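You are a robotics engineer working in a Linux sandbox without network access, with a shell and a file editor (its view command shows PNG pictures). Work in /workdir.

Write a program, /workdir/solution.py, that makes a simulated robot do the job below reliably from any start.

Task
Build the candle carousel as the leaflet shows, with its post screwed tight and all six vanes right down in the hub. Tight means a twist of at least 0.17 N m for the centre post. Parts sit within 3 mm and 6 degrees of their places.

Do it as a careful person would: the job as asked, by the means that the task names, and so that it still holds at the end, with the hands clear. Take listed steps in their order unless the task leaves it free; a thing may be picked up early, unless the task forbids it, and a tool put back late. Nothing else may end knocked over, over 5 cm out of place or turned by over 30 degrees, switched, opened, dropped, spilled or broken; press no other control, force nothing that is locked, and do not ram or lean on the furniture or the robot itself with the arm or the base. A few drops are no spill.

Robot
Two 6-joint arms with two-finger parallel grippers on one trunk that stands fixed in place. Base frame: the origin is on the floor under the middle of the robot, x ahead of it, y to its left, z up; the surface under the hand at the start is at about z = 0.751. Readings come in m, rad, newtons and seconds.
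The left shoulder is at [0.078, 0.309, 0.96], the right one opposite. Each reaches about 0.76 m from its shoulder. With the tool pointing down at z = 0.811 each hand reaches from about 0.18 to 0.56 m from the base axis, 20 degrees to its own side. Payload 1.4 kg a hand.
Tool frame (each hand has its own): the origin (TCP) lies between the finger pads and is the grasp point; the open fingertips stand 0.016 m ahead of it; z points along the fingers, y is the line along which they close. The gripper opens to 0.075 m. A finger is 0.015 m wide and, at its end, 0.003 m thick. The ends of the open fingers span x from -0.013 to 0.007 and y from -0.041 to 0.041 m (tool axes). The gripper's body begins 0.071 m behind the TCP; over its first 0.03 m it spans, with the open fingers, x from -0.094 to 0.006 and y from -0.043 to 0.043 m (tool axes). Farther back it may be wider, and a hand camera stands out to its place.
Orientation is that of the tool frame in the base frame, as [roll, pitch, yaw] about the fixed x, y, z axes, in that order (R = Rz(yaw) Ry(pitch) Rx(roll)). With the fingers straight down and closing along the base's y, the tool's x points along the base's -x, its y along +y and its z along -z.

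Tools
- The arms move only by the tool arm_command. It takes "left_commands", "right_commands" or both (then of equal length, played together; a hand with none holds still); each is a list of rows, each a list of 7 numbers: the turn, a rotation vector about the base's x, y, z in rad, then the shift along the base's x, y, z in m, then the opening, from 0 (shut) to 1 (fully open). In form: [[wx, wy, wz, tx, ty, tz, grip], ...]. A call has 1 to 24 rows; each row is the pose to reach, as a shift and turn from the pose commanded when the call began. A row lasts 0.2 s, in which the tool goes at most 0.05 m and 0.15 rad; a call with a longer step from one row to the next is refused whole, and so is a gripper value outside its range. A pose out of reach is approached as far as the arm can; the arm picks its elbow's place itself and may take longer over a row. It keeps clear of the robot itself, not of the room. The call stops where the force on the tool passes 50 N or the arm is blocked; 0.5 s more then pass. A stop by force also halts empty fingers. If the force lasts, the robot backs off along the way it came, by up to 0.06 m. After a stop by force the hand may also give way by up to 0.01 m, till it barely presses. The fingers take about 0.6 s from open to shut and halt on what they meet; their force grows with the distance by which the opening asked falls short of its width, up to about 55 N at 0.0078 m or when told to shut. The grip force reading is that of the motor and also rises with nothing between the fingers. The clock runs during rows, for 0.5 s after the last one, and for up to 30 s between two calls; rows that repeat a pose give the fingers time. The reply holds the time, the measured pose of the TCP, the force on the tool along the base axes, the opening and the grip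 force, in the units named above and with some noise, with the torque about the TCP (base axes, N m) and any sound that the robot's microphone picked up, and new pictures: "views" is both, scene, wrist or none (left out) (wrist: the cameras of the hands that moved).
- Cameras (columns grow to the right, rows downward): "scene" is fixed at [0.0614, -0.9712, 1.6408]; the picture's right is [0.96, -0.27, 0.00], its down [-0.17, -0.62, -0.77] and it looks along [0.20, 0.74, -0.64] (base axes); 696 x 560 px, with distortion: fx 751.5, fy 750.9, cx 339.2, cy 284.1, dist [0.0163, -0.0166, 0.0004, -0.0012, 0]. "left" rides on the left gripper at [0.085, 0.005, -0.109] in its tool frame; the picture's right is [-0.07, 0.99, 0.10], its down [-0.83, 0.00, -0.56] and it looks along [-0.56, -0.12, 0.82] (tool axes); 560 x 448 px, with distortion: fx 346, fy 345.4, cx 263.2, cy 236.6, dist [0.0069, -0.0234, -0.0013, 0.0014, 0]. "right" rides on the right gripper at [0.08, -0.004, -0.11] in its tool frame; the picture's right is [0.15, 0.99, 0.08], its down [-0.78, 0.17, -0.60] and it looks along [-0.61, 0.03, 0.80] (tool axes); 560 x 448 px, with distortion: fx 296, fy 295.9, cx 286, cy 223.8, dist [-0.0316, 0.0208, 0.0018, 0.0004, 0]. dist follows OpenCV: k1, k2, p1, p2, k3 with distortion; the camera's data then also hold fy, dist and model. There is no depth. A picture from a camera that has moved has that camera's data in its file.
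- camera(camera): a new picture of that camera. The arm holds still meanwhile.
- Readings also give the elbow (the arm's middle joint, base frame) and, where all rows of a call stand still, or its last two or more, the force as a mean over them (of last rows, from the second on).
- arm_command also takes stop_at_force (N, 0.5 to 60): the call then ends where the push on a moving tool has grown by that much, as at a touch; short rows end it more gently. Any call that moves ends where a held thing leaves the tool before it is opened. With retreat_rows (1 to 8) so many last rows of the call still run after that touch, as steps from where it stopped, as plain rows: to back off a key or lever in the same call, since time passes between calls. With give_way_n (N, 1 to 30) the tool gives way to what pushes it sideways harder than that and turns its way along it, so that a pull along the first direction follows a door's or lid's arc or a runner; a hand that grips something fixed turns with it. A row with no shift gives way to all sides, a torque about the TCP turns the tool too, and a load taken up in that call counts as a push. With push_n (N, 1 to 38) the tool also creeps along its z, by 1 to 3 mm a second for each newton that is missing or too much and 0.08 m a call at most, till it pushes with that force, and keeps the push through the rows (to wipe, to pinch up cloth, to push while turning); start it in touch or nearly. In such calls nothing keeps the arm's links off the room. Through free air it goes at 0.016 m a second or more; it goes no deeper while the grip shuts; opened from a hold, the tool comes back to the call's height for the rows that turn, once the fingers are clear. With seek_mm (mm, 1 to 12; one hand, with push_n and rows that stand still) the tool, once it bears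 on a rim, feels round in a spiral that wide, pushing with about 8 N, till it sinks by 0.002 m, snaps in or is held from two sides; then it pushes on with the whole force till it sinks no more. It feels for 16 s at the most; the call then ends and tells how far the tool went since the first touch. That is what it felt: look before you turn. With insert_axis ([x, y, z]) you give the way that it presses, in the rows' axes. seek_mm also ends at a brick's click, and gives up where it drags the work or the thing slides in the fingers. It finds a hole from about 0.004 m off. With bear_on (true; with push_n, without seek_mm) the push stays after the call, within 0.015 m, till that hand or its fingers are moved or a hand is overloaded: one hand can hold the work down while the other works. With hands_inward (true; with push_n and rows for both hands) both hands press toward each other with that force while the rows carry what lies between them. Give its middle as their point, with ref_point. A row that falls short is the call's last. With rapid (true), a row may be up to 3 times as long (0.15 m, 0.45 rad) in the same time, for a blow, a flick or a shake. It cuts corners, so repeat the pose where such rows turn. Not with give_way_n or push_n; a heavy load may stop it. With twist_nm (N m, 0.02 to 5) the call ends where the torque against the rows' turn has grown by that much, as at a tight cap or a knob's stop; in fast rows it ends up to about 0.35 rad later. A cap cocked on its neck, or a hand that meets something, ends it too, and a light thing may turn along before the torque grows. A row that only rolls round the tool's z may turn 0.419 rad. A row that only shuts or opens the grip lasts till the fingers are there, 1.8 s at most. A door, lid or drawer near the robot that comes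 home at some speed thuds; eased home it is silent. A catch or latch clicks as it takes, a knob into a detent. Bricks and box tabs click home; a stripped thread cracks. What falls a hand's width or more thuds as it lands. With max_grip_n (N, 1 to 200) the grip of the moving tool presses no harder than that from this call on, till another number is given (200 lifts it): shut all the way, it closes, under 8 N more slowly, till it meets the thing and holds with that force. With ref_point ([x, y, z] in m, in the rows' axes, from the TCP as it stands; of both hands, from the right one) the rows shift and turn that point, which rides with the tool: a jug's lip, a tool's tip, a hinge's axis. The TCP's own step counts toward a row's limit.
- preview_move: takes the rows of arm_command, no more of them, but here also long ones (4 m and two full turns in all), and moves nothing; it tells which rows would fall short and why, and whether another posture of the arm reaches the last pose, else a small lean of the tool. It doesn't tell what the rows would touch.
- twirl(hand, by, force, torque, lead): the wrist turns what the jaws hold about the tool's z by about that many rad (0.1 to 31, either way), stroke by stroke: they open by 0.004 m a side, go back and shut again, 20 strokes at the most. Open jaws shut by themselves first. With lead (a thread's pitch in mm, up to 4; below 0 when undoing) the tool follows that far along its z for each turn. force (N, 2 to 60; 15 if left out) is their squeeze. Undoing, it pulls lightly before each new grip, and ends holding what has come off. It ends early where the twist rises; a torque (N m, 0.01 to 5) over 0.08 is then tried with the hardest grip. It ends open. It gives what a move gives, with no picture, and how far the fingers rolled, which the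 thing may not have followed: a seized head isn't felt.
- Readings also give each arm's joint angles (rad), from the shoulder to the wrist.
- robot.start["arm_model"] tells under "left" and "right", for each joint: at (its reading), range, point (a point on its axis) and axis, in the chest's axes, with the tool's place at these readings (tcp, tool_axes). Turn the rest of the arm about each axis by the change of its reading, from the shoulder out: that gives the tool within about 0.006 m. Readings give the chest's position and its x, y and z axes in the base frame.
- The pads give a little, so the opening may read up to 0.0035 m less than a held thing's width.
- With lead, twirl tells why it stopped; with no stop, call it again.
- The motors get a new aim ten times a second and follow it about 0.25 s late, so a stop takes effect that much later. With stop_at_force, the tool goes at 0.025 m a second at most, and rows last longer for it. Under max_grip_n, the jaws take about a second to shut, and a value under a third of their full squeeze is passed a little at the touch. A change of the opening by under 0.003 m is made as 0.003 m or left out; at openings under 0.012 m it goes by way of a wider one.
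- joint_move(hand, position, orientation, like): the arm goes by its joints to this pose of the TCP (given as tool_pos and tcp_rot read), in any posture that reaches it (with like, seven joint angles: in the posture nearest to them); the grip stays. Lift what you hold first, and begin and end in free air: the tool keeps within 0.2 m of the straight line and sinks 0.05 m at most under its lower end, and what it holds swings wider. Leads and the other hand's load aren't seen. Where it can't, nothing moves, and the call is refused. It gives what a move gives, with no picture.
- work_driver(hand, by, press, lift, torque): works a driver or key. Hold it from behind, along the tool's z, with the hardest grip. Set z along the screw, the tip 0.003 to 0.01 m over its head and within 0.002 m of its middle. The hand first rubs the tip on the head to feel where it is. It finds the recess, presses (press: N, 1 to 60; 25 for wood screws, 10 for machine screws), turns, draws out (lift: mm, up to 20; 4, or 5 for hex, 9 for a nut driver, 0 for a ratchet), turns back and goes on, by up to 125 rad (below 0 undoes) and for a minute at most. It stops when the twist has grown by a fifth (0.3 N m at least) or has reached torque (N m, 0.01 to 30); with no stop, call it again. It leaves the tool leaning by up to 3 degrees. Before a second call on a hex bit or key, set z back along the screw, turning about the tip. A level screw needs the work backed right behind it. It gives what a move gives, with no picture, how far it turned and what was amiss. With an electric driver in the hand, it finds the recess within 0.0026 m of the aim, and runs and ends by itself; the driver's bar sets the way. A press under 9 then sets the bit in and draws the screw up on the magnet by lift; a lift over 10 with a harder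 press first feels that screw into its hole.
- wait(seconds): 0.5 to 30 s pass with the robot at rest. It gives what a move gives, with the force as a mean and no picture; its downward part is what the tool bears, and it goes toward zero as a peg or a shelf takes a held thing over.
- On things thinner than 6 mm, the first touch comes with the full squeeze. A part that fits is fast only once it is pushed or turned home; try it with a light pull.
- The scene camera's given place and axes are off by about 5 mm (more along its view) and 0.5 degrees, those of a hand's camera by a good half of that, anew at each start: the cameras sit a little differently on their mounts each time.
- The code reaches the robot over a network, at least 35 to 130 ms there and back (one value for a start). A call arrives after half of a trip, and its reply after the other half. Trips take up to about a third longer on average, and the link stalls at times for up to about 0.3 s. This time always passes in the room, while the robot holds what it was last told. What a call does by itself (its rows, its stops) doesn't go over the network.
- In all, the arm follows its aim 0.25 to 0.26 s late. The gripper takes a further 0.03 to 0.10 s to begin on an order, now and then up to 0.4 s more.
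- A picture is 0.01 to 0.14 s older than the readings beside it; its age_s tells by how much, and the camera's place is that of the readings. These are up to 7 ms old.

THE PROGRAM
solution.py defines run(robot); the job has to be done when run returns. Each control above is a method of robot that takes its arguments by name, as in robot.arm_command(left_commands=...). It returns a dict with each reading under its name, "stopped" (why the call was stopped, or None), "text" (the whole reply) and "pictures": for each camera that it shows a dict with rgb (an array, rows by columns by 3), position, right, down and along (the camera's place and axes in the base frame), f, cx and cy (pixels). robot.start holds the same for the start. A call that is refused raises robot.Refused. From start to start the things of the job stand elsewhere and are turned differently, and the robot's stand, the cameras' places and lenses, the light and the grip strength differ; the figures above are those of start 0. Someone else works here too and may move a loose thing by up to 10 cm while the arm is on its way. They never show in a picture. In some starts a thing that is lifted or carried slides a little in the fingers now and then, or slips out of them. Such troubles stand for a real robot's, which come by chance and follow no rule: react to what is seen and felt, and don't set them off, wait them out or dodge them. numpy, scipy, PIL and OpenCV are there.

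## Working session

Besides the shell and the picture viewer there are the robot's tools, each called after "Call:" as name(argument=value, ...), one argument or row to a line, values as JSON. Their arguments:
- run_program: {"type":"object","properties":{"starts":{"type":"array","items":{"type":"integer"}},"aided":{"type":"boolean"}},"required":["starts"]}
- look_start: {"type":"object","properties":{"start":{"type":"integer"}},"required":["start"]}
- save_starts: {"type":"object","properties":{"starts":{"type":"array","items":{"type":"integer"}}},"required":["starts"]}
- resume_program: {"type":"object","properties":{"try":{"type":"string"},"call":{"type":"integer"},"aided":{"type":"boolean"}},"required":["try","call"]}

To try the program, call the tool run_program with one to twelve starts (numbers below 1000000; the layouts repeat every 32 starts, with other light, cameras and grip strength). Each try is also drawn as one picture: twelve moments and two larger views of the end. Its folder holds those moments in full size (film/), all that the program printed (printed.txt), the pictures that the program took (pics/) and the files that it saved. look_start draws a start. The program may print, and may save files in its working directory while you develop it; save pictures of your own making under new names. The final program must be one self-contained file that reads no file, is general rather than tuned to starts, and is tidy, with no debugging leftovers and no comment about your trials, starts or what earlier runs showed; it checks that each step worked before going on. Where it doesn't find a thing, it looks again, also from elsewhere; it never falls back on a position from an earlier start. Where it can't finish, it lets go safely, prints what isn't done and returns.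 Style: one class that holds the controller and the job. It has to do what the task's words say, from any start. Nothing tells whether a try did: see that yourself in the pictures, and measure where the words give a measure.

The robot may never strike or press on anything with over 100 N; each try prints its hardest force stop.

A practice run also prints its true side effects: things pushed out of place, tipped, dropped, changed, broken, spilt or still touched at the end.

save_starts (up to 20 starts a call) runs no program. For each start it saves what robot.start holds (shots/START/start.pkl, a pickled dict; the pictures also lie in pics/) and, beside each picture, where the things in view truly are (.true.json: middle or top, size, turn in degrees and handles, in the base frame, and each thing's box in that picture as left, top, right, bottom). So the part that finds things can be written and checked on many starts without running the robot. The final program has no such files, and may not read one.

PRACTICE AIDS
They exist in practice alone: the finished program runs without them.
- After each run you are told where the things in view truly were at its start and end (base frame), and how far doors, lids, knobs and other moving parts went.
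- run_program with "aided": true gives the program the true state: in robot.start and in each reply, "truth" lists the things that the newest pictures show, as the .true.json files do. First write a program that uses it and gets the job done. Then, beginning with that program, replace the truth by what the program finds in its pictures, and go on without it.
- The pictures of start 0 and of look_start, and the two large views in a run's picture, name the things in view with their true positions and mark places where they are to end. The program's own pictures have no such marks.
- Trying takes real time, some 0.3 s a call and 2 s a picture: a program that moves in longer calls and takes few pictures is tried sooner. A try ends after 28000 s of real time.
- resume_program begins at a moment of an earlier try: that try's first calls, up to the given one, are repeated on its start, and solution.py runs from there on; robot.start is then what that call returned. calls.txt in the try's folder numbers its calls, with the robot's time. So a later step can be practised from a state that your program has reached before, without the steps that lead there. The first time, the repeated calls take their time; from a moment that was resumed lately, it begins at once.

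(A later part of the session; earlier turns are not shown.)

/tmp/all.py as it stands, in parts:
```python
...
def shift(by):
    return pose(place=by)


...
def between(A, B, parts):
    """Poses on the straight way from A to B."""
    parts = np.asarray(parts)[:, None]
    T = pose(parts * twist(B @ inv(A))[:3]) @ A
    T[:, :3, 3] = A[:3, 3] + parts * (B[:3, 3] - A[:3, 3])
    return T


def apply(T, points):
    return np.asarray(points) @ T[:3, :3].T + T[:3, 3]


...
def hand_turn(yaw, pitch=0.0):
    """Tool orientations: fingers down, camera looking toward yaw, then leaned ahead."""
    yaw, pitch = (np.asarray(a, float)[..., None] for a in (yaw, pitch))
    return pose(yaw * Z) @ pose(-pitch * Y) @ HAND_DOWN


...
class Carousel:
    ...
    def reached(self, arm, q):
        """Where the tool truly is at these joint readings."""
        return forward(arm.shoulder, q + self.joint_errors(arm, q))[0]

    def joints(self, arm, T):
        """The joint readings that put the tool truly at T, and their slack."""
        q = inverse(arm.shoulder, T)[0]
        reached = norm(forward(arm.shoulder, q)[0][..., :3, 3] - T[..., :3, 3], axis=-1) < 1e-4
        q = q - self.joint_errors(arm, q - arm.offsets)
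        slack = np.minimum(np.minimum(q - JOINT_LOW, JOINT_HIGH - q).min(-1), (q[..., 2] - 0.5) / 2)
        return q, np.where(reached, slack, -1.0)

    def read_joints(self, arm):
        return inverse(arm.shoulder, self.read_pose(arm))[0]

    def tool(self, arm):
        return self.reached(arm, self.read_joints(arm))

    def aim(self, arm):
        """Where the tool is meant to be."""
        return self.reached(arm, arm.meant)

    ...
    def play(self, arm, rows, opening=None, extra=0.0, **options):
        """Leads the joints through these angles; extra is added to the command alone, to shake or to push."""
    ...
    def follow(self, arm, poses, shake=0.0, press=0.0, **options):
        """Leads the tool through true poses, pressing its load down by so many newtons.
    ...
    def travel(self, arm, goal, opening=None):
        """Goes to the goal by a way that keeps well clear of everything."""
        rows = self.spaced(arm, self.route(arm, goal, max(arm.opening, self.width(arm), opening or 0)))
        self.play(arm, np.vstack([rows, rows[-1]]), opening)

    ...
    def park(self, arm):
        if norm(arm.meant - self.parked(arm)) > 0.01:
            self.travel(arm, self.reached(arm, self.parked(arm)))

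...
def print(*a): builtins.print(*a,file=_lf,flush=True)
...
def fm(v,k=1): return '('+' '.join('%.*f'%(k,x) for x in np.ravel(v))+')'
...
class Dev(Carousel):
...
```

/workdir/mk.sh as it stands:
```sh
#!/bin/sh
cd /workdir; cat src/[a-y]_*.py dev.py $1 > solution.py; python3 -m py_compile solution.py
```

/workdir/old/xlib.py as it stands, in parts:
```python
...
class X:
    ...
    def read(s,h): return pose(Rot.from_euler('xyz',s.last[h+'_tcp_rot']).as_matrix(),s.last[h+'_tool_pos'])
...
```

```bash
cd /workdir && ls old runs | tr '\n' ' '; for r in 001 002 003 004 005; do echo; echo == $r; head -c 1500 runs/${r}_start0/printed.txt 2>/dev/null | cut -c1-160 | head -12; done
```

```text
old: cal.pkl e1.py e2.py e3.py f1.py f2.py f3.py f4.py f5.py f6.py f7.py f8.py f9.py kin.py src2 src3 top.py vis0.py x1.py x2.py x3.py x4.py x5.py x6.py xlib.py  runs: 003_start0 005_start0 005_start17 005_start29 006_start0 007_start0 008_start0 009_start0 010_start0 011_start0 012_start0 013_start0 014_start0 015_start0 016_start0 017_start0 018_start0 019_start0 020_start0 021_start3 021_start30 021_start4 021_start8 022_start13 022_start18 022_start23 022_start24 022_start31 022_start4 022_start7 022_start8 023_start0 024_start0 025_start0 026_start0 027_start0 
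== 001

== 002

== 003
/workdir/runs/003_start0 ['.link', 'solution.py', 'printed.txt', 'pics']
[{'name': 'carousel base', 'centre': [0.431, -0.03, 0.769], 'size': [0.157, 0.157, 0.035], 'yaw': -178.0, 'tilt': 0, 'foot_top_z': [0.751, 0.786]}, {'name': 'th
time: 2.0
left_tool_pos: [0.3289, 0.2015, 0.9007]
left_tcp_rot: [-3.133, -0.002, 3.141]
left_ft_force: [-0.6, 1.0, 0.2]
left_ft_torque: [0.0, 0.01, -0.06]
left_width: 0.075
left_grasp_force: 0.2
left_joint angles: [0.3, 0.257, 0.0, 1.854, 1.03, 1.562, 0.3]
left_elbow: [0.143, 0.274, 1.215]
right_tool_pos: [0.2961, -0.1533, 1.0196]

== 004

== 005
 l t10.1 p [0.4325 0.0168 0.9179] err [-1.6  0.6  0.5] [0.3 0.1 0.3] F [0.3, 0.7, -0.5] w 0.075
 l t12.0 p [ 0.4403 -0.0722  0.8818] err [0.4 0.1 2.2] [-0.4  0.1  0. ] F [-1.3, 0.6, 0.3] w 0.075
 l t13.8 p [ 0.3862 -0.0067  0.8818] err [-0.5  1.2 -2.7] [ 0.9  0.5 -0.2] F [0.4, -0.2, 0.4] w 0.0529
 l t15.6 p [ 0.4765 -0.0562  0.8816] err [ 0.7 -1.8  2.6] [-0.4 -0.2 -0.1] F [-0.9, 1.2, 0.3] w 0.023
 l t18.1 p [0.4329 0.109  0.9517] err [ 1.9 -0.3 -2.2] [ 0.5 -0.3 -0.2] F [0.4, 0.2, 0.2] w 0.0
 l t20.3 p [ 0.4027 -0.0296  0.8761] err [-2.8  0.9  2. ] [-0.   0.4  0.1] F [-0.3, 1.3, 0.2] w 0.0039
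 l t22.0 p [ 0.3758 -0.0354  0.9313] err [-1.4  0.9  1.8] [-0.5  0.1 -0.3] F [-1.8, 1.5, -1.1] w 0.075
 l t25.6 p [ 0.3338 -0.0452  0.912 ] err [0.6 0.3 1.6] [-0.3  0.4 -0.2] F [-0.5, 1.1, 0.1] w 0.075
 l t28.8 p [0.3129 0.103  0.9749] err [ 1.7 -1.1 -0.9] [ 0.1 -0.2 -0.1] F [0.7, 0.2, 0.4] w 0.075
 l t31.4 p [0.3055 0.0089 0.9587] err [-1.4  0.9  0.4] [-0.4  0.1 -0.2] F [-0.3, 1.3, -0.5] w 0.0529
 l t33.7 p [0.2995 0.0514 0.8931] err [-0.3  0.8 -0.2] [ 0.5  0.2 -0.3] F [0.3, -0.4, -0.3] w 0.023
 l t35.3 p [0.3102 0.0561 0.8955] err [-1.3  1.3 -2.1] [ 0.5 -0.4 -0.1] F [-0.6, -0.5, -0.6] w 0.0
```

```bash
cd /workdir && for f in e2 e3 x1 x2; do echo "--- $f"; head -c 1800 old/$f.py; done; grep -l -i "sign(" old/*.py
```

```text
--- e2
def run(robot):
    x=X(robot);rng=np.random.default_rng(1)
    T={t['name']:t for t in x.truth};B=np.array(T['carousel base']['centre'])
    for h,sy in(('left',1),('right',-1)):
        x.move(h,pose(DOWN,[0.26,0.4*sy,1.0]))
    for h,sy in(('left',1),('right',-1)):
        p=robot.start['pictures'][h];x0=X(robot).read(h);Cam=np.linalg.inv(x0)@pose(np.array([p['right'],p['down'],p['along']]).T,p['position'])
        az=np.degrees(np.arctan2(B[1]-0.3*sy,B[0]-0.06));L=[]
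        while len(L)<14:
            G=pose(orient(az+rng.uniform(-110,110),rng.uniform(0,40),az+rng.uniform(-110,110)),B*[1,1,0]+rng.uniform([-0.2,-0.15,0.87],[0.08,0.15,0.98]))
            c=np.linalg.inv(G@Cam)@np.r_[B,1]
            if not(abs(c[0]/c[2])<0.4 and -0.45<c[1]/c[2]<-0.15):continue
            q,e=x.kin[h].ik(G,x.kin[h].at,25)
            if e<1e-4 and (np.abs(q[:,None]-x.kin[h].rng)>0.1).all() and q[2]<2.5:L.append((q,G))
        L.sort(key=lambda a:a[0][5])
        x.move(h,pose(DOWN,[0.3,B[1]+0.1*sy,0.98]))
        for i,(q,G) in enumerate(L):
            x.move(h,G,grip=[1,1,0.7,0.3,0,0.06,1][i%7],hold=3);x.show(h);x.pic(h)
        G=pose(orient(az),[0.36,0.03*sy,0.93]);x.move(h,G,hold=2);x.show(h,'A')
        for ax in range(3):
            for d in [0.5]*5+[-0.5]*5:
                G=G.copy();G[ax,3]+=d*1e-3;x.move(h,G);x.show(h,'S%d %+.1f'%(ax,d))
        for i in range(3):x.last=robot.wait(seconds=1);x.show(h,'W')
        x.move(h,pose(DOWN,[0.3,B[1]+0.1*sy,0.98]))
        x.move(h,pose(DOWN,[0.26,0.4*sy,1.0]))
    x.save()
--- e3
def rows(x,h,Ts,**kw):
    C=x.cmd[h];R=[[*map(float,logR(T[:3,:3]@C[:3,:3].T)),*map(float,T[:3,3]-C[:3,3]),x.grip[h]] for T in Ts]
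    x.last=x.r.arm_command(**{h+'_commands':R},**kw);x.cmd[h]=Ts[-1].copy()
    if x.last['stopped']:print('STOP',x.last['stopped'])
def run(robot):
    x=X(robot);rng=np.random.default_rng(1)
    x.move('right',pose(orient(0,45,0),[0.42,-0.36,0.91]));x.show('right');x.pic('right')
    x.move('right',pose(orient(0,45,0),[0.455,-0.355,0.885]));x.show('right');x.pic('right')
    x.move('right',pose(orient(0,0,0),[0.3,-0.25,1.0]))
    x.move('right',pose(orient(60,65,60),[0.27,-0.04,1.02]));x.show('right')
    for yaw,g in[(-30,1),(-30,0),(15,1),(60,1),(60,0),(-75,1),(-120,1),(-120,0)]:
        x.move('left',pose(orient(yaw),np.array([0.35,0.1,0.95])+orient(yaw)[:,0]*0.03),grip=g,hold=4);x.show('left');x.pic('right');x.pic('left')
    x.move('right',pose(orient(0,0,0),[0.26,-0.4,1.0]))
    h='left';K=x.kin[h];G0=pose(orient(-40,25,-40),[0.40,0.02,0.94]);x.move(h,G0,grip=1)
    for name,amp,n,per in[('plain',0,0,1),('a',0.012,12,1),('b',0.02,22,1),('c',0.012,22,2),('d',0.008,22,2),('e',0.012,22,1)]:
        for t in range(6):
            G=pose(rotv(rng.normal(0,0.04,3))@G0[:3,:3],G0[:3,3]+rng.normal(0,0.012,3));x.move(h,G)
            q=K.ik(G,x.q(h))[0]
            if n:rows(x,h,[K.fk(q+amp*(1-i/n)*(-1)**(i//per)*np.array([1,1,-1,1,1,1])) for i in range(n)]+[G,G])
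            x.show(h,name+str(((K.ik(x.read(h),q)[0]-q)*1e3).round(1)))
    for j in range(6):
        for d in[1.5]*7+[-1.5]*10:
            q[j]+=d*1e-3;rows(x,h,[K.fk(q)]*2);print('J',j,d,((K.ik(x.read(h),q)[0]-q)*1e3).round(1))
    G=pose(orient(-40),[0.3,0.0,0.78]);x.move(h,G,grip=0)
    for i in range(12):
        G=G.copy();G[2,3]-=0.003;x.move(h,G,hold=2);x.show(h,'press')
 --- x1
def run(robot):
    s=Dev(robot);R,L=s.right,s.left
    b=s.true('carousel base')[0];TR=s.robot.last_truth
    s.base=s.make_thing('base',pose(b['yaw']*DEG*Z,b['centre'][:2]+[0.751]));s.things=[s.base]
    B=s.base.T[:3,3]
    s.fixtures=[block((0.1,-1,0),(1,1,0.85)),block((B[0]-0.08,-1,0),(1,B[1]-0.25,0.94)),block((B[0]+0.19,-1,0),(1,1,1.03))]
    s.park(L);sights=s.sight_base(R);s.park(R);sights+=s.sight_base(L);s.park(L)
    t=time.time();s.say('cal',len(sights),s.calibrate(sights),time.time()-t,s.scale,tw(s.base.T),b)
    for a in s.arms:print(a.offsets/DEG,a.sag,tw(a.mount@inv(a.told_mount)))
    s.fixtures=[block((B[0]+0.19,-1,0),(1,1,1.03))];k=s.scale
    for t in TR:
        kind={'centre post':'post','vane hub':'hub','thin red candle':'candle'}.get(t['name'])
        if kind:s.things.append(s.make_thing(kind,pose(t['yaw']*DEG*Z,t['centre'][:2]+t['foot_top_z'][:1])))
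        if t['name']=='wooden vane':s.things.append(s.make_thing('vane',pose(t['yaw']*DEG*Z,t['centre'])@pose(-(t['tilt']>4)*t['tilt']*DEG*X)@shift(np.array([-38.3,0,5.5])*k)))
    s.check('cal')
    # carry the base by its stud
    az=heading(B-R.shoulder);G=shift(s.spot(s.base,[0,0,WASHER_TOP])+0.003*Z)@hand_turn(az,10*DEG)@shift([0,0,-0.016])
    s.travel(R,shift(0.04*Z)@G,0.025);s.glide(R,G);s.st(R,'at');s.grip(R,0,200);s.st(R,'grip')
    s.glide(R,shift(0.015*Z)@G,0.003,2);s.st(R,'lift');v=s.look(R);print(s.true('carousel base'))
    G=shift([-0.065,0.02,0])@G;s.glide(R,shift(0.015*Z)@G,0.008);s.st(R,'moved');s.glide(R,G,0.003,2);s.grip(R,0.03);s.glide(R,shift([0.02,0.02,0.06])@G,openings=OPEN)
    v=s.look(R);s.base.T=shift([-0.065,0.02,0])@s.base.T;slide_onto(v,s.base,'blue',40);fit([v],[s.base]);print(tw(s.base.T),s.true('carousel base'))
    post=[t for t in s.things if t.kind=='post'][0]
 --- x2
def run(robot):
    s=resume(robot,'008_start0/state_hover.pkl');R,L=s.right,s.left
    s.base.T=s.base.T@shift(-0.003*Z);s.table-=0.003
    post=R.load;K=np.array([80,80,80,10,10,10.])
    def goal(h): return frame(s.spot(s.base,[0,0,STUD_TOP])+h*Z,s.base.T[:3,2],post.T[:3,0])@inv(R.hold)
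    def rep(tag):
        s.st(R,tag);v=s.look(R);w=s.look(L);p=s.true('centre post')[0];b=s.true('carousel base')[0]
        post.doubt=doubt(3,1,3);s.base.doubt=doubt(.3,3,3);fit([v,w],[post,s.base]);R.hold=inv(v.tool)@post.T
        print('     post',p['centre'],p['yaw'],p['tilt'],p['foot_top_z'][0],'base',b['centre'],b['yaw'],'rel',mm(post.T[:3,3]-s.base.T[:3,3]),((post.T[:2,2]-s.base.T[:2,2])/DEG).round(1));return p['tilt']<10
    def push(poses,F,shake=0):
        q=s.joints(R,poses)[0];F=np.broadcast_to(F,len(q))
        s.play(R,np.array([a+jacobian(R.shoulder,a)@np.r_[0,0,0,0,0,-f]/K+(-1)**i*shake*DITHER for i,(a,f) in enumerate(zip(q,F))]))
    s.watch0(L,s.spot(s.base,[0,0,30]),100,20,0.2)
    rep('first');s.settle(R,goal(0.004));rep('hover');s.settle(R,goal(0.003));rep('hover')
    s.follow(R,between(s.aim(R),goal(-0.008),np.arange(1,25)/24),shake=0.4);rep('down')
    G=goal(post.T[2,3]-s.spot(s.base,[0,0,STUD_TOP])[2])
    push(np.array([G]*12),np.linspace(0,4,12),0.3);rep('push')
    P=s.base.T[:3,3]
    def arc(G,a,b): return about(P,np.linspace(a,b,int(abs(a-b)/7)+2)[1:,None]*DEG*Z)@G
    push(arc(G,0,-45),4);rep('turn')
    s.follow(R,arc(G,-45,-45));s.check('turned');s.grip(R,0.04);R.load=None
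    if not rep('open'):return
    for k in range(12):
        s.follow(R,arc(G,-45,45));s.grip(R,0,30)
        push(arc(G,45,-45),2);s.st(R,'  turned');s.follow(R,arc(G,-45,-45));s.grip(R,0.04)
        if not rep('stroke %d'%k):return
        s.check('s%d'%k)
```

```bash
cd /workdir && grep -l "^J 0" runs/*/printed.txt; f=$(grep -l "^J 0" runs/*/printed.txt); python3 - "$f" <<'E'
import sys,re,numpy as np
L=open(sys.argv[1]).read().split('\n')
for j in range(6):
    print(j,[float(re.search(r'\[(.*)\]',l).group(1).split()[j]) for l in L if l.startswith('J %d'%j)])
for l in L:
    if l.startswith(('plain','e[','d[')):print(l[:50])
E
```

```text
Traceback (most recent call last):
  File "<stdin>", line 2, in <module>
FileNotFoundError: [Errno 2] No such file or directory: ''
```

```bash
cd /workdir && f=$(grep -l "J 0" runs/00*/*.txt|head -1); echo $f; python3 - "$f" <<'E'
import sys,re,numpy as np
L=open(sys.argv[1]).read().split('\n')
for j in range(6):
    print(j,[float(re.search(r'\[(.*)\]',l).group(1).split()[j]) for l in L if l.startswith('J %d'%j)])
for l in L:
    if l.startswith(('plain','e[','d[')):print(l[:50])
E
```

```text
runs/007_start0/out.txt
0 [-1.3, -1.9, -2.2, -2.2, -2.8, -2.5, -4.2, -2.7, -1.6, -0.1, -0.5, 1.0, 0.0, 1.5, 1.7, 3.3, 1.9]
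1 [-2.1, -3.4, -5.7, -5.6, -7.1, -8.5, -9.4, -8.1, -6.6, -3.7, -3.5, -0.2, 0.2, 1.7, 4.8, 4.6, 5.6]
2 [-0.1, -0.8, -1.2, -2.7, 0.8, 1.0, -0.2, 0.7, 3.2, 0.9, 0.0, 1.1, 2.6, 3.3, 4.7, 5.3, 4.4]
3 [-2.6, -4.5, -3.8, -5.0, -6.8, -3.0, -7.6, -6.1, -4.6, -3.2, -1.4, -0.1, 1.3, 2.9, 2.3, 3.8, -2.8]
4 [-3.0, -4.5, -6.3, -7.8, -3.7, -5.2, -6.7, -5.2, -3.7, -2.2, -0.4, 1.3, 2.8, -0.6, 0.9, 1.9, 3.4]
5 [-1.7, -3.2, -4.7, 0.2, 0.1, -1.4, -2.9, -1.4, 0.1, 1.6, 3.1, 4.6, 6.1, 0.1, 1.6, 3.1, 4.6]
plain[-5.7  6.4 -3.7 -3.5 -2.9 -3.6] l t38.4 p [0.
plain[  4.  -11.8  12.4  -3.7   3.5   1.3] l t39.1
plain[ 4.9  2.  -3.   7.   7.1  4.4] l t40.0 p [0.
plain[ 0.6  3.5 -0.6 -6.6  2.5 -2.3] l t40.7 p [0.
plain[-6.5  9.2 -8.4 10.   2.  -2.9] l t41.5 p [0.
plain[-4.2 -7.2  8.9 -6.5 -8.7  2.5] l t42.5 p [0.
d[-0.2 -0.7  5.1 -3.5 -2.3  0.7] l t147.8 p [0.404
d[-1.3 -2.3  7.1 -4.1 -2.7 -3.3] l t154.0 p [0.388
d[ 0.4  1.3  0.6 -0.6 -2.6 -1.4] l t160.1 p [0.399
d[-1.4  0.8  2.9 -1.6 -5.   1. ] l t166.3 p [0.407
d[ 0.6  2.  -2.6  4.  -1.  -0.1] l t172.4 p [0.400
d[-0.9 -0.6  3.1 -3.1 -2.7  0.9] l t178.5 p [0.385
e[ 0.4 -2.   1.3  0.1  0.9  0.1] l t184.9 p [0.434
e[ 0.7  0.8 -2.9  4.4  1.1  0.1] l t191.2 p [0.401
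e[-0.4  1.2 -1.2  4.3 -0.9 -0.1] l t197.6 p [0.380
e[ 0.7 -0.4  0.1  0.4  0.6  0.9] l t204.0 p [0.424
e[ 0.4 -1.1 -0.3  2.2 -0.2  1.1] l t210.4 p [0.421
e[ 0.2 -0.6  0.3  0.2 -0.7  0.4] l t216.6 p [0.393
```

```bash
cd /workdir && cat > x8.py <<'E'
def run(robot):
    global DITHER
    Dev.until=None;s=Dev(robot);rng=np.random.default_rng(1);s.fences=[];s.park(s.right);a=s.left;out={}
    def goal(): return shift(np.array([.35,0.02,.97])+rng.normal(0,.008,3))@hand_turn(-.85+rng.normal(0,.25),.38+rng.normal(0,.04))
    E=[]
    for k in range(30):
        q0=a.meant;s.travel(a,s.reached(a,s.joints(a,goal())[0]+rng.normal(0,.04,6)));E.append(np.r_[s.read_joints(a)-a.meant,a.meant-q0])
    E=np.array(E);e,d=E[:,:6],E[:,6:];out['E']=E
    stick=-(e*np.sign(d)).mean(0);print('stick',fm(stick*1e3),'abs',fm(abs(e).mean(0)*1e3),'max',fm(abs(e).max(0)*1e3),'mean',fm(e.mean(0)*1e3))
    stick=abs(e).mean(0);D0=DITHER.copy();sg=np.sign(D0)
    def err(G): return (apply(s.tool(a),[0,0,.03])-apply(G,[0,0,.03]))*1e3
    def settle(G,rows,low=0):
        parts=np.arange(1,rows+3);s.follow(a,between(s.aim(a),G,(parts/4).clip(0,1)),(1-(1-low)*(parts-1)/rows)*(parts<=rows))
    for name,D,rows,low in(('12',D0,20,0),('2s',2*stick*sg,20,.2),('3s',3*stick*sg,20,.15),('2s10',2*stick*sg,10,.2),('2s++',2*stick,20,.2),('18',1.5*D0,20,.1)):
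        DITHER=D;R=[]
        for k in range(10):
            G=goal();s.travel(a,G);settle(G,rows,low);R.append(err(G))
        R=np.array(R);print(name,'mean',fm(R.mean(0),2),'sd',fm(R.std(0),2))
    for name,sh,ff in(('sh.7',.35,0),('sh1.5',.75,0),('ff1',0,1),('ff.7+sh.7',.35,.7),('ff.5+sh1.2',.6,.5)):
        R=[];DITHER=2*stick*sg
        for k in range(8):
            G=goal();s.travel(a,G);settle(G,20,.2);e0=err(G);r=[]
            for j in range(2):
                H=shift(-.004*Z)@G;q=s.joints(a,between(G,H,np.arange(1,11)/10))[0];G=H
                s.play(a,q,extra=((-1.)**np.arange(10)*sh*np.r_[[1]*9,.5])[:,None]*DITHER+ff*stick*np.tanh((q[-1]-q[0])/.002));r+=list(err(H)-e0)
            R.append(r)
        R=np.array(R);print(name,'mean',fm(R.mean(0),1),'sd',fm(R.std(0),1))
E
./mk.sh x8.py
```

```text
(no output)
```

Call:
run_program(
  starts=[0,3,8,17],
  aided=true,
)

```text
start 0: the program ran to its end; ended at 864 s after 311 calls; force stops 0; side effects: none; picture: runs/028_start0/film.png
truly, at the start (base frame, m): carousel base middle [0.431, -0.03, 0.769], turned -178.0 degrees; thin red candle middle [0.345, -0.229, 0.808], turned 84.0 degrees; thin red candle middle [0.347, -0.281, 0.808], turned -5.0 degrees; thin red candle middle [0.349, -0.332, 0.808], turned -32.0 degrees; thin red candle middle [0.351, -0.384, 0.808], turned 1.0 degrees; vane hub middle [0.448, -0.176, 0.776], turned 145.0 degrees; wooden vane middle [0.27, 0.297, 0.764], turned -68.0 degrees; wooden vane middle [0.405, 0.321, 0.785], turned -86.0 degrees; wooden vane middle [0.542, 0.326, 0.764], turned 5.0 degrees; wooden vane middle [0.327, 0.183, 0.785], turned -86.0 degrees; wooden vane middle [0.415, 0.189, 0.785], turned -86.0 degrees;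 wooden vane middle [0.502, 0.196, 0.785], turned -86.0 degrees; centre post middle [0.493, -0.36, 0.844], turned -51.0 degrees; mould half middle [0.472, 0.507, 0.805], turned 126.0 degrees; vane board middle [0.41, 0.253, 0.768], turned -86.0 degrees; carousel post board middle [0.435, -0.303, 0.766], turned -88.0 degrees
truly, at the end (base frame, m): carousel base middle [0.431, -0.03, 0.769], turned -178.0 degrees; thin red candle middle [0.345, -0.229, 0.808], turned 84.0 degrees; thin red candle middle [0.347, -0.281, 0.808], turned -5.0 degrees; thin red candle middle [0.349, -0.332, 0.808], turned -32.0 degrees; thin red candle middle [0.351, -0.384, 0.808], turned 1.0 degrees; vane hub middle [0.448, -0.176, 0.776], turned 145.0 degrees; wooden vane middle [0.27, 0.297, 0.764], turned -68.0 degrees; wooden vane middle [0.405, 0.321, 0.785], turned -86.0 degrees; wooden vane middle [0.542, 0.326, 0.764], turned 5.0 degrees; wooden vane middle [0.327, 0.183, 0.785], turned -86.0 degrees; wooden vane middle [0.415, 0.189, 0.785], turned -86.0 degrees; wooden vane middle [0.502, 0.196, 0.785], turned -86.0 degrees; centre post middle [0.493, -0.36, 0.844], turned -51.0 degrees; carousel post board middle [0.435, -0.303, 0.766], turned -88.0 degrees; vane board middle [0.41, 0.253, 0.768], turned -86.0 degrees; carousel leaflet middle [0.686, -0.064, 0.884], turned -87.0 degrees

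start 3: the program ran to its end; ended at 864 s after 311 calls; force stops 0; side effects: none; picture: runs/028_start3/film.png
truly, at the start (base frame, m): carousel base middle [0.442, 0.136, 0.776], turned -176.0 degrees; thin red candle middle [0.359, -0.102, 0.816], turned 43.0 degrees; thin red candle middle [0.363, -0.153, 0.816], turned 149.0 degrees; thin red candle middle [0.367, -0.205, 0.816], turned 84.0 degrees; thin red candle middle [0.371, -0.256, 0.816], turned -95.0 degrees; vane hub middle [0.475, -0.064, 0.784], turned -30.0 degrees; wooden vane middle [0.286, 0.458, 0.792], turned -88.0 degrees; wooden vane middle [0.374, 0.461, 0.792], turned -88.0 degrees; wooden vane middle [0.461, 0.465, 0.792], turned -88.0 degrees; wooden vane middle [0.292, 0.326, 0.792], turned -88.0 degrees; wooden vane middle [0.379, 0.329, 0.792], turned -88.0 degrees; wooden vane middle [0.467, 0.333, 0.792], turned -88.0 degrees; centre post middle [0.512, -0.202, 0.852], turned 46.0 degrees; vane board middle [0.377, 0.393, 0.776], turned -88.0 degrees; carousel post board middle [0.452, -0.172, 0.774], turned -85.0 degrees; wick pin middle [0.614, 0.376, 0.819], turned -85.0 degrees
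truly, at the end (base frame, m): carousel base middle [0.442, 0.136, 0.776], turned -176.0 degrees; thin red candle middle [0.359, -0.102, 0.816], turned 43.0 degrees; thin red candle middle [0.363, -0.153, 0.816], turned 149.0 degrees; thin red candle middle [0.367, -0.205, 0.816], turned 84.0 degrees; thin red candle middle [0.371, -0.256, 0.816], turned -95.0 degrees; vane hub middle [0.475, -0.064, 0.784], turned -30.0 degrees; wooden vane middle [0.286, 0.458, 0.792], turned -88.0 degrees; wooden vane middle [0.374, 0.461, 0.792], turned -88.0 degrees; wooden vane middle [0.461, 0.465, 0.792], turned -88.0 degrees; wooden vane middle [0.292, 0.326, 0.792], turned -88.0 degrees; wooden vane middle [0.379, 0.329, 0.792], turned -88.0 degrees; wooden vane middle [0.467, 0.333, 0.792], turned -88.0 degrees; centre post middle [0.512, -0.202, 0.852], turned 46.0 degrees; carousel post board middle [0.452, -0.172, 0.774], turned -85.0 degrees; mould half middle [0.532, -0.453, 0.809], turned 92.0 degrees; carousel leaflet middle [0.687, 0.078, 0.892], turned -84.0 degrees

start 8: the program ran to its end; ended at 872 s after 311 calls; force stops 0; side effects: none; picture: runs/028_start8/film.png
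truly, at the start (base frame, m): carousel base middle [0.54, 0.143, 0.764], turned 39.0 degrees; thin red candle middle [0.483, -0.094, 0.803], turned -152.0 degrees; thin red candle middle [0.493, -0.143, 0.803], turned -52.0 degrees; thin red candle middle [0.503, -0.193, 0.803], turned 65.0 degrees; thin red candle middle [0.513, -0.243, 0.803], turned 18.0 degrees; vane hub middle [0.613, -0.098, 0.771], turned 145.0 degrees; wooden vane middle [0.449, 0.488, 0.779], turned -92.0 degrees; wooden vane middle [0.535, 0.485, 0.779], turned -92.0 degrees; wooden vane middle [0.724, 0.485, 0.758], turned -100.0 degrees; wooden vane middle [0.418, 0.351, 0.759], turned -40.0 degrees; wooden vane middle [0.53, 0.355, 0.779], turned -92.0 degrees; wooden vane middle [0.617, 0.352, 0.779], turned -92.0 degrees; centre post middle [0.656, -0.195, 0.838], turned -166.0 degrees; wick pin middle [0.37, 0.672, 0.807], turned -180.0 degrees; vane board middle [0.532, 0.418, 0.763], turned -92.0 degrees; mould half middle [0.669, -0.386, 0.8], turned 71.0 degrees
truly, at the end (base frame, m): carousel base middle [0.54, 0.143, 0.764], turned 39.0 degrees; thin red candle middle [0.483, -0.094, 0.803], turned -152.0 degrees; thin red candle middle [0.493, -0.143, 0.803], turned -52.0 degrees; thin red candle middle [0.503, -0.193, 0.803], turned 65.0 degrees; thin red candle middle [0.513, -0.243, 0.803], turned 18.0 degrees; vane hub middle [0.613, -0.098, 0.771], turned 145.0 degrees; wooden vane middle [0.449, 0.488, 0.779], turned -92.0 degrees; wooden vane middle [0.535, 0.485, 0.779], turned -92.0 degrees; wooden vane middle [0.724, 0.485, 0.758], turned -100.0 degrees; wooden vane middle [0.418, 0.351, 0.759], turned -40.0 degrees; wooden vane middle [0.53, 0.355, 0.779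], turned -92.0 degrees; wooden vane middle [0.617, 0.352, 0.779], turned -92.0 degrees; centre post middle [0.656, -0.195, 0.838], turned -166.0 degrees; carousel post board middle [0.583, -0.151, 0.761], turned -79.0 degrees; mould half middle [0.669, -0.386, 0.8], turned 71.0 degrees

start 17: the program ran to its end; ended at 869 s after 311 calls; force stops 0; side effects: none; picture: runs/028_start17/film.png
truly, at the start (base frame, m): carousel base middle [0.464, -0.008, 0.776], turned 165.0 degrees; thin red candle middle [0.379, -0.232, 0.815], turned -160.0 degrees; thin red candle middle [0.382, -0.284, 0.815], turned -123.0 degrees; thin red candle middle [0.385, -0.335, 0.815], turned 142.0 degrees; thin red candle middle [0.388, -0.387, 0.815], turned 83.0 degrees; vane hub middle [0.498, -0.237, 0.783], turned 0.0 degrees; wooden vane middle [0.342, 0.376, 0.771], turned 23.0 degrees; wooden vane middle [0.466, 0.377, 0.791], turned -97.0 degrees; wooden vane middle [0.592, 0.35, 0.772], turned -39.0 degrees; wooden vane middle [0.363, 0.256, 0.791], turned -97.0 degrees; wooden vane middle [0.45, 0.246, 0.791], turned -97.0 degrees; wooden vane middle [0.537, 0.235, 0.791], turned -97.0 degrees; centre post middle [0.517, -0.347, 0.851], turned 103.0 degrees; carousel post board middle [0.471, -0.304, 0.773], turned -87.0 degrees; vane board middle [0.457, 0.309, 0.775], turned -97.0 degrees
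truly, at the end (base frame, m): carousel base middle [0.464, -0.008, 0.776], turned 165.0 degrees; thin red candle middle [0.379, -0.232, 0.815], turned -160.0 degrees; thin red candle middle [0.382, -0.284, 0.815], turned -123.0 degrees; thin red candle middle [0.385, -0.335, 0.815], turned 142.0 degrees; thin red candle middle [0.388, -0.387, 0.815], turned 83.0 degrees; vane hub middle [0.498, -0.237, 0.783], turned 0.0 degrees; wooden vane middle [0.342, 0.376, 0.771], turned 23.0 degrees; wooden vane middle [0.466, 0.377, 0.791], turned -97.0 degrees; wooden vane middle [0.592, 0.35, 0.772], turned -39.0 degrees; wooden vane middle [0.363, 0.256, 0.791], turned -97.0 degrees; wooden vane middle [0.45, 0.246, 0.791], turned -97.0 degrees; wooden vane middle [0.537, 0.235, 0.791], turned -97.0 degrees; centre post middle [0.517, -0.347, 0.851], turned 103.0 degrees; carousel post board middle [0.471, -0.304, 0.773], turned -87.0 degrees; vane board middle [0.457, 0.309, 0.775], turned -97.0 degrees; carousel leaflet middle [0.75, -0.008, 0.891], turned -89.0 degrees
```

```bash
cd /workdir && ./lg
```

```text
== 028_start0
stick (2.4 5.6 5.1 5.0 4.2 3.9) abs (2.8 6.3 5.7 5.2 4.3 4.4) max (5.9 14.0 19.8 16.2 10.5 9.4) mean (-0.1 0.2 0.3 0.8 1.0 -0.9)
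12 mean (-0.19 0.16 -0.35) sd (0.24 0.27 0.29)
2s mean (-0.32 0.23 -0.16) sd (0.29 0.22 0.54)
3s mean (-0.14 0.04 -0.24) sd (0.18 0.25 0.32)
2s10 mean (-0.30 0.21 -0.68) sd (0.20 0.48 0.42)
2s++ mean (-0.00 0.23 -0.54) sd (0.47 0.33 0.61)
18 mean (-0.08 0.48 -0.19) sd (0.30 0.30 0.47)
sh.7 mean (-0.2 -0.2 0.9 -0.3 -0.4 1.3) sd (0.5 0.5 1.0 0.4 0.4 0.9)
sh1.5 mean (-0.4 -0.9 0.3 -0.4 -0.6 0.6) sd (0.6 0.6 0.9 0.6 0.4 0.5)
ff1 mean (0.0 -0.0 -0.5 -0.2 0.2 -0.7) sd (0.2 0.2 0.6 0.3 0.4 0.4)
ff.7+sh.7 mean (-0.1 -0.0 0.1 -0.3 -0.2 -0.0) sd (0.3 0.5 0.5 0.4 0.3 0.6)
ff.5+sh1.2 mean (-0.3 -0.8 -0.4 -0.2 -0.7 0.0) sd (0.5 0.4 0.6 0.6 0.3 0.3)
== 028_start17
stick (3.1 5.5 4.5 4.6 4.8 4.7) abs (3.5 6.0 5.4 4.9 5.1 5.3) max (8.9 12.7 16.2 16.3 11.7 11.5) mean (1.4 0.8 0.1 1.5 -1.4 0.7)
12 mean (-0.23 0.16 -0.43) sd (0.25 0.49 0.71)
2s mean (-0.11 0.18 -0.14) sd (0.38 0.43 0.51)
3s mean (-0.13 0.14 -0.77) sd (0.51 0.29 0.57)
2s10 mean (0.08 0.37 -0.71) sd (0.40 0.25 0.42)
2s++ mean (0.17 0.30 -0.98) sd (0.61 0.39 0.90)
18 mean (0.02 0.46 -0.62) sd (0.49 0.50 0.70)
sh.7 mean (-0.6 -0.5 0.7 -0.6 -0.6 1.0) sd (0.3 0.6 0.7 0.4 0.4 0.9)
sh1.5 mean (-0.6 -0.9 0.5 -0.5 -1.1 0.5) sd (0.7 0.6 1.3 0.8 0.8 0.9)
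ff1 mean (-0.2 0.4 -0.5 -0.0 0.1 -0.2) sd (0.3 0.4 0.8 0.4 0.3 0.6)
ff.7+sh.7 mean (-0.3 -0.1 -0.1 -0.6 -0.4 -0.3) sd (0.6 0.5 1.1 0.4 0.2 0.6)
ff.5+sh1.2 mean (-0.6 -0.7 0.3 -0.6 -0.6 -0.1) sd (0.4 0.5 0.6 0.3 0.5 1.0)
== 028_start3
stick (2.4 5.1 4.3 4.4 4.0 4.9) abs (3.0 5.5 7.1 5.9 4.0 5.0) max (6.6 17.0 22.5 14.4 9.9 13.4) mean (0.6 -0.2 2.7 -0.2 -0.2 -0.7)
12 mean (-0.11 0.08 0.04) sd (0.35 0.45 0.67)
2s mean (0.13 0.12 -0.03) sd (0.42 0.31 0.49)
3s mean (-0.15 -0.01 -0.61) sd (0.45 0.38 0.93)
2s10 mean (-0.27 0.04 -0.60) sd (0.45 0.36 0.67)
2s++ mean (0.40 -0.14 -0.42) sd (0.60 0.43 0.66)
18 mean (0.17 0.32 -0.72) sd (0.68 0.39 1.02)
sh.7 mean (-0.6 -0.2 0.9 -0.3 -0.1 1.1) sd (0.6 1.0 1.4 0.9 0.5 1.7)
sh1.5 mean (0.2 -0.8 1.5 -0.0 -0.7 1.0) sd (0.6 0.6 1.7 0.4 0.6 1.2)
ff1 mean (-0.0 0.2 -0.7 -0.2 0.2 -1.4) sd (0.4 0.5 1.2 0.4 0.8 0.7)
ff.7+sh.7 mean (-0.7 -0.1 -0.9 -0.2 -0.0 -0.2) sd (0.3 0.7 1.5 0.5 0.8 1.6)
ff.5+sh1.2 mean (-0.4 -0.1 -0.4 -1.0 -0.3 -0.4) sd (0.9 0.6 1.2 0.9 0.5 1.2)
== 028_start8
stick (3.0 5.4 4.2 4.3 4.8 5.0) abs (3.0 5.6 5.1 4.4 4.8 5.4) max (6.9 12.4 16.1 12.1 10.0 10.0) mean (0.1 -0.2 2.4 -0.4 -0.5 -1.3)
12 mean (-0.47 0.12 -0.77) sd (0.25 0.35 0.59)
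2s mean (-0.39 -0.02 -0.64) sd (0.32 0.32 0.29)
3s mean (-0.14 0.06 -0.90) sd (0.36 0.40 0.35)
2s10 mean (-0.09 0.25 -1.23) sd (0.22 0.21 0.42)
2s++ mean (-0.01 0.16 -1.34) sd (0.31 0.45 0.61)
18 mean (-0.15 0.32 -0.71) sd (0.34 0.21 0.58)
sh.7 mean (-0.1 -0.7 2.0 -0.2 -0.6 1.7) sd (0.3 0.5 0.7 0.3 0.4 0.6)
sh1.5 mean (-0.1 -0.9 1.5 -0.3 -0.9 1.0) sd (0.5 0.5 0.4 0.2 0.5 0.6)
ff1 mean (-0.1 0.3 -0.2 -0.1 0.2 -0.0) sd (0.3 0.3 0.5 0.2 0.2 0.6)
ff.7+sh.7 mean (-0.6 -0.4 0.2 -0.7 -0.4 0.0) sd (0.8 0.4 0.5 0.4 0.6 0.8)
ff.5+sh1.2 mean (-0.5 -0.5 -0.2 -0.7 -0.7 0.3) sd (0.8 0.7 0.8 0.6 0.3 0.6)
```

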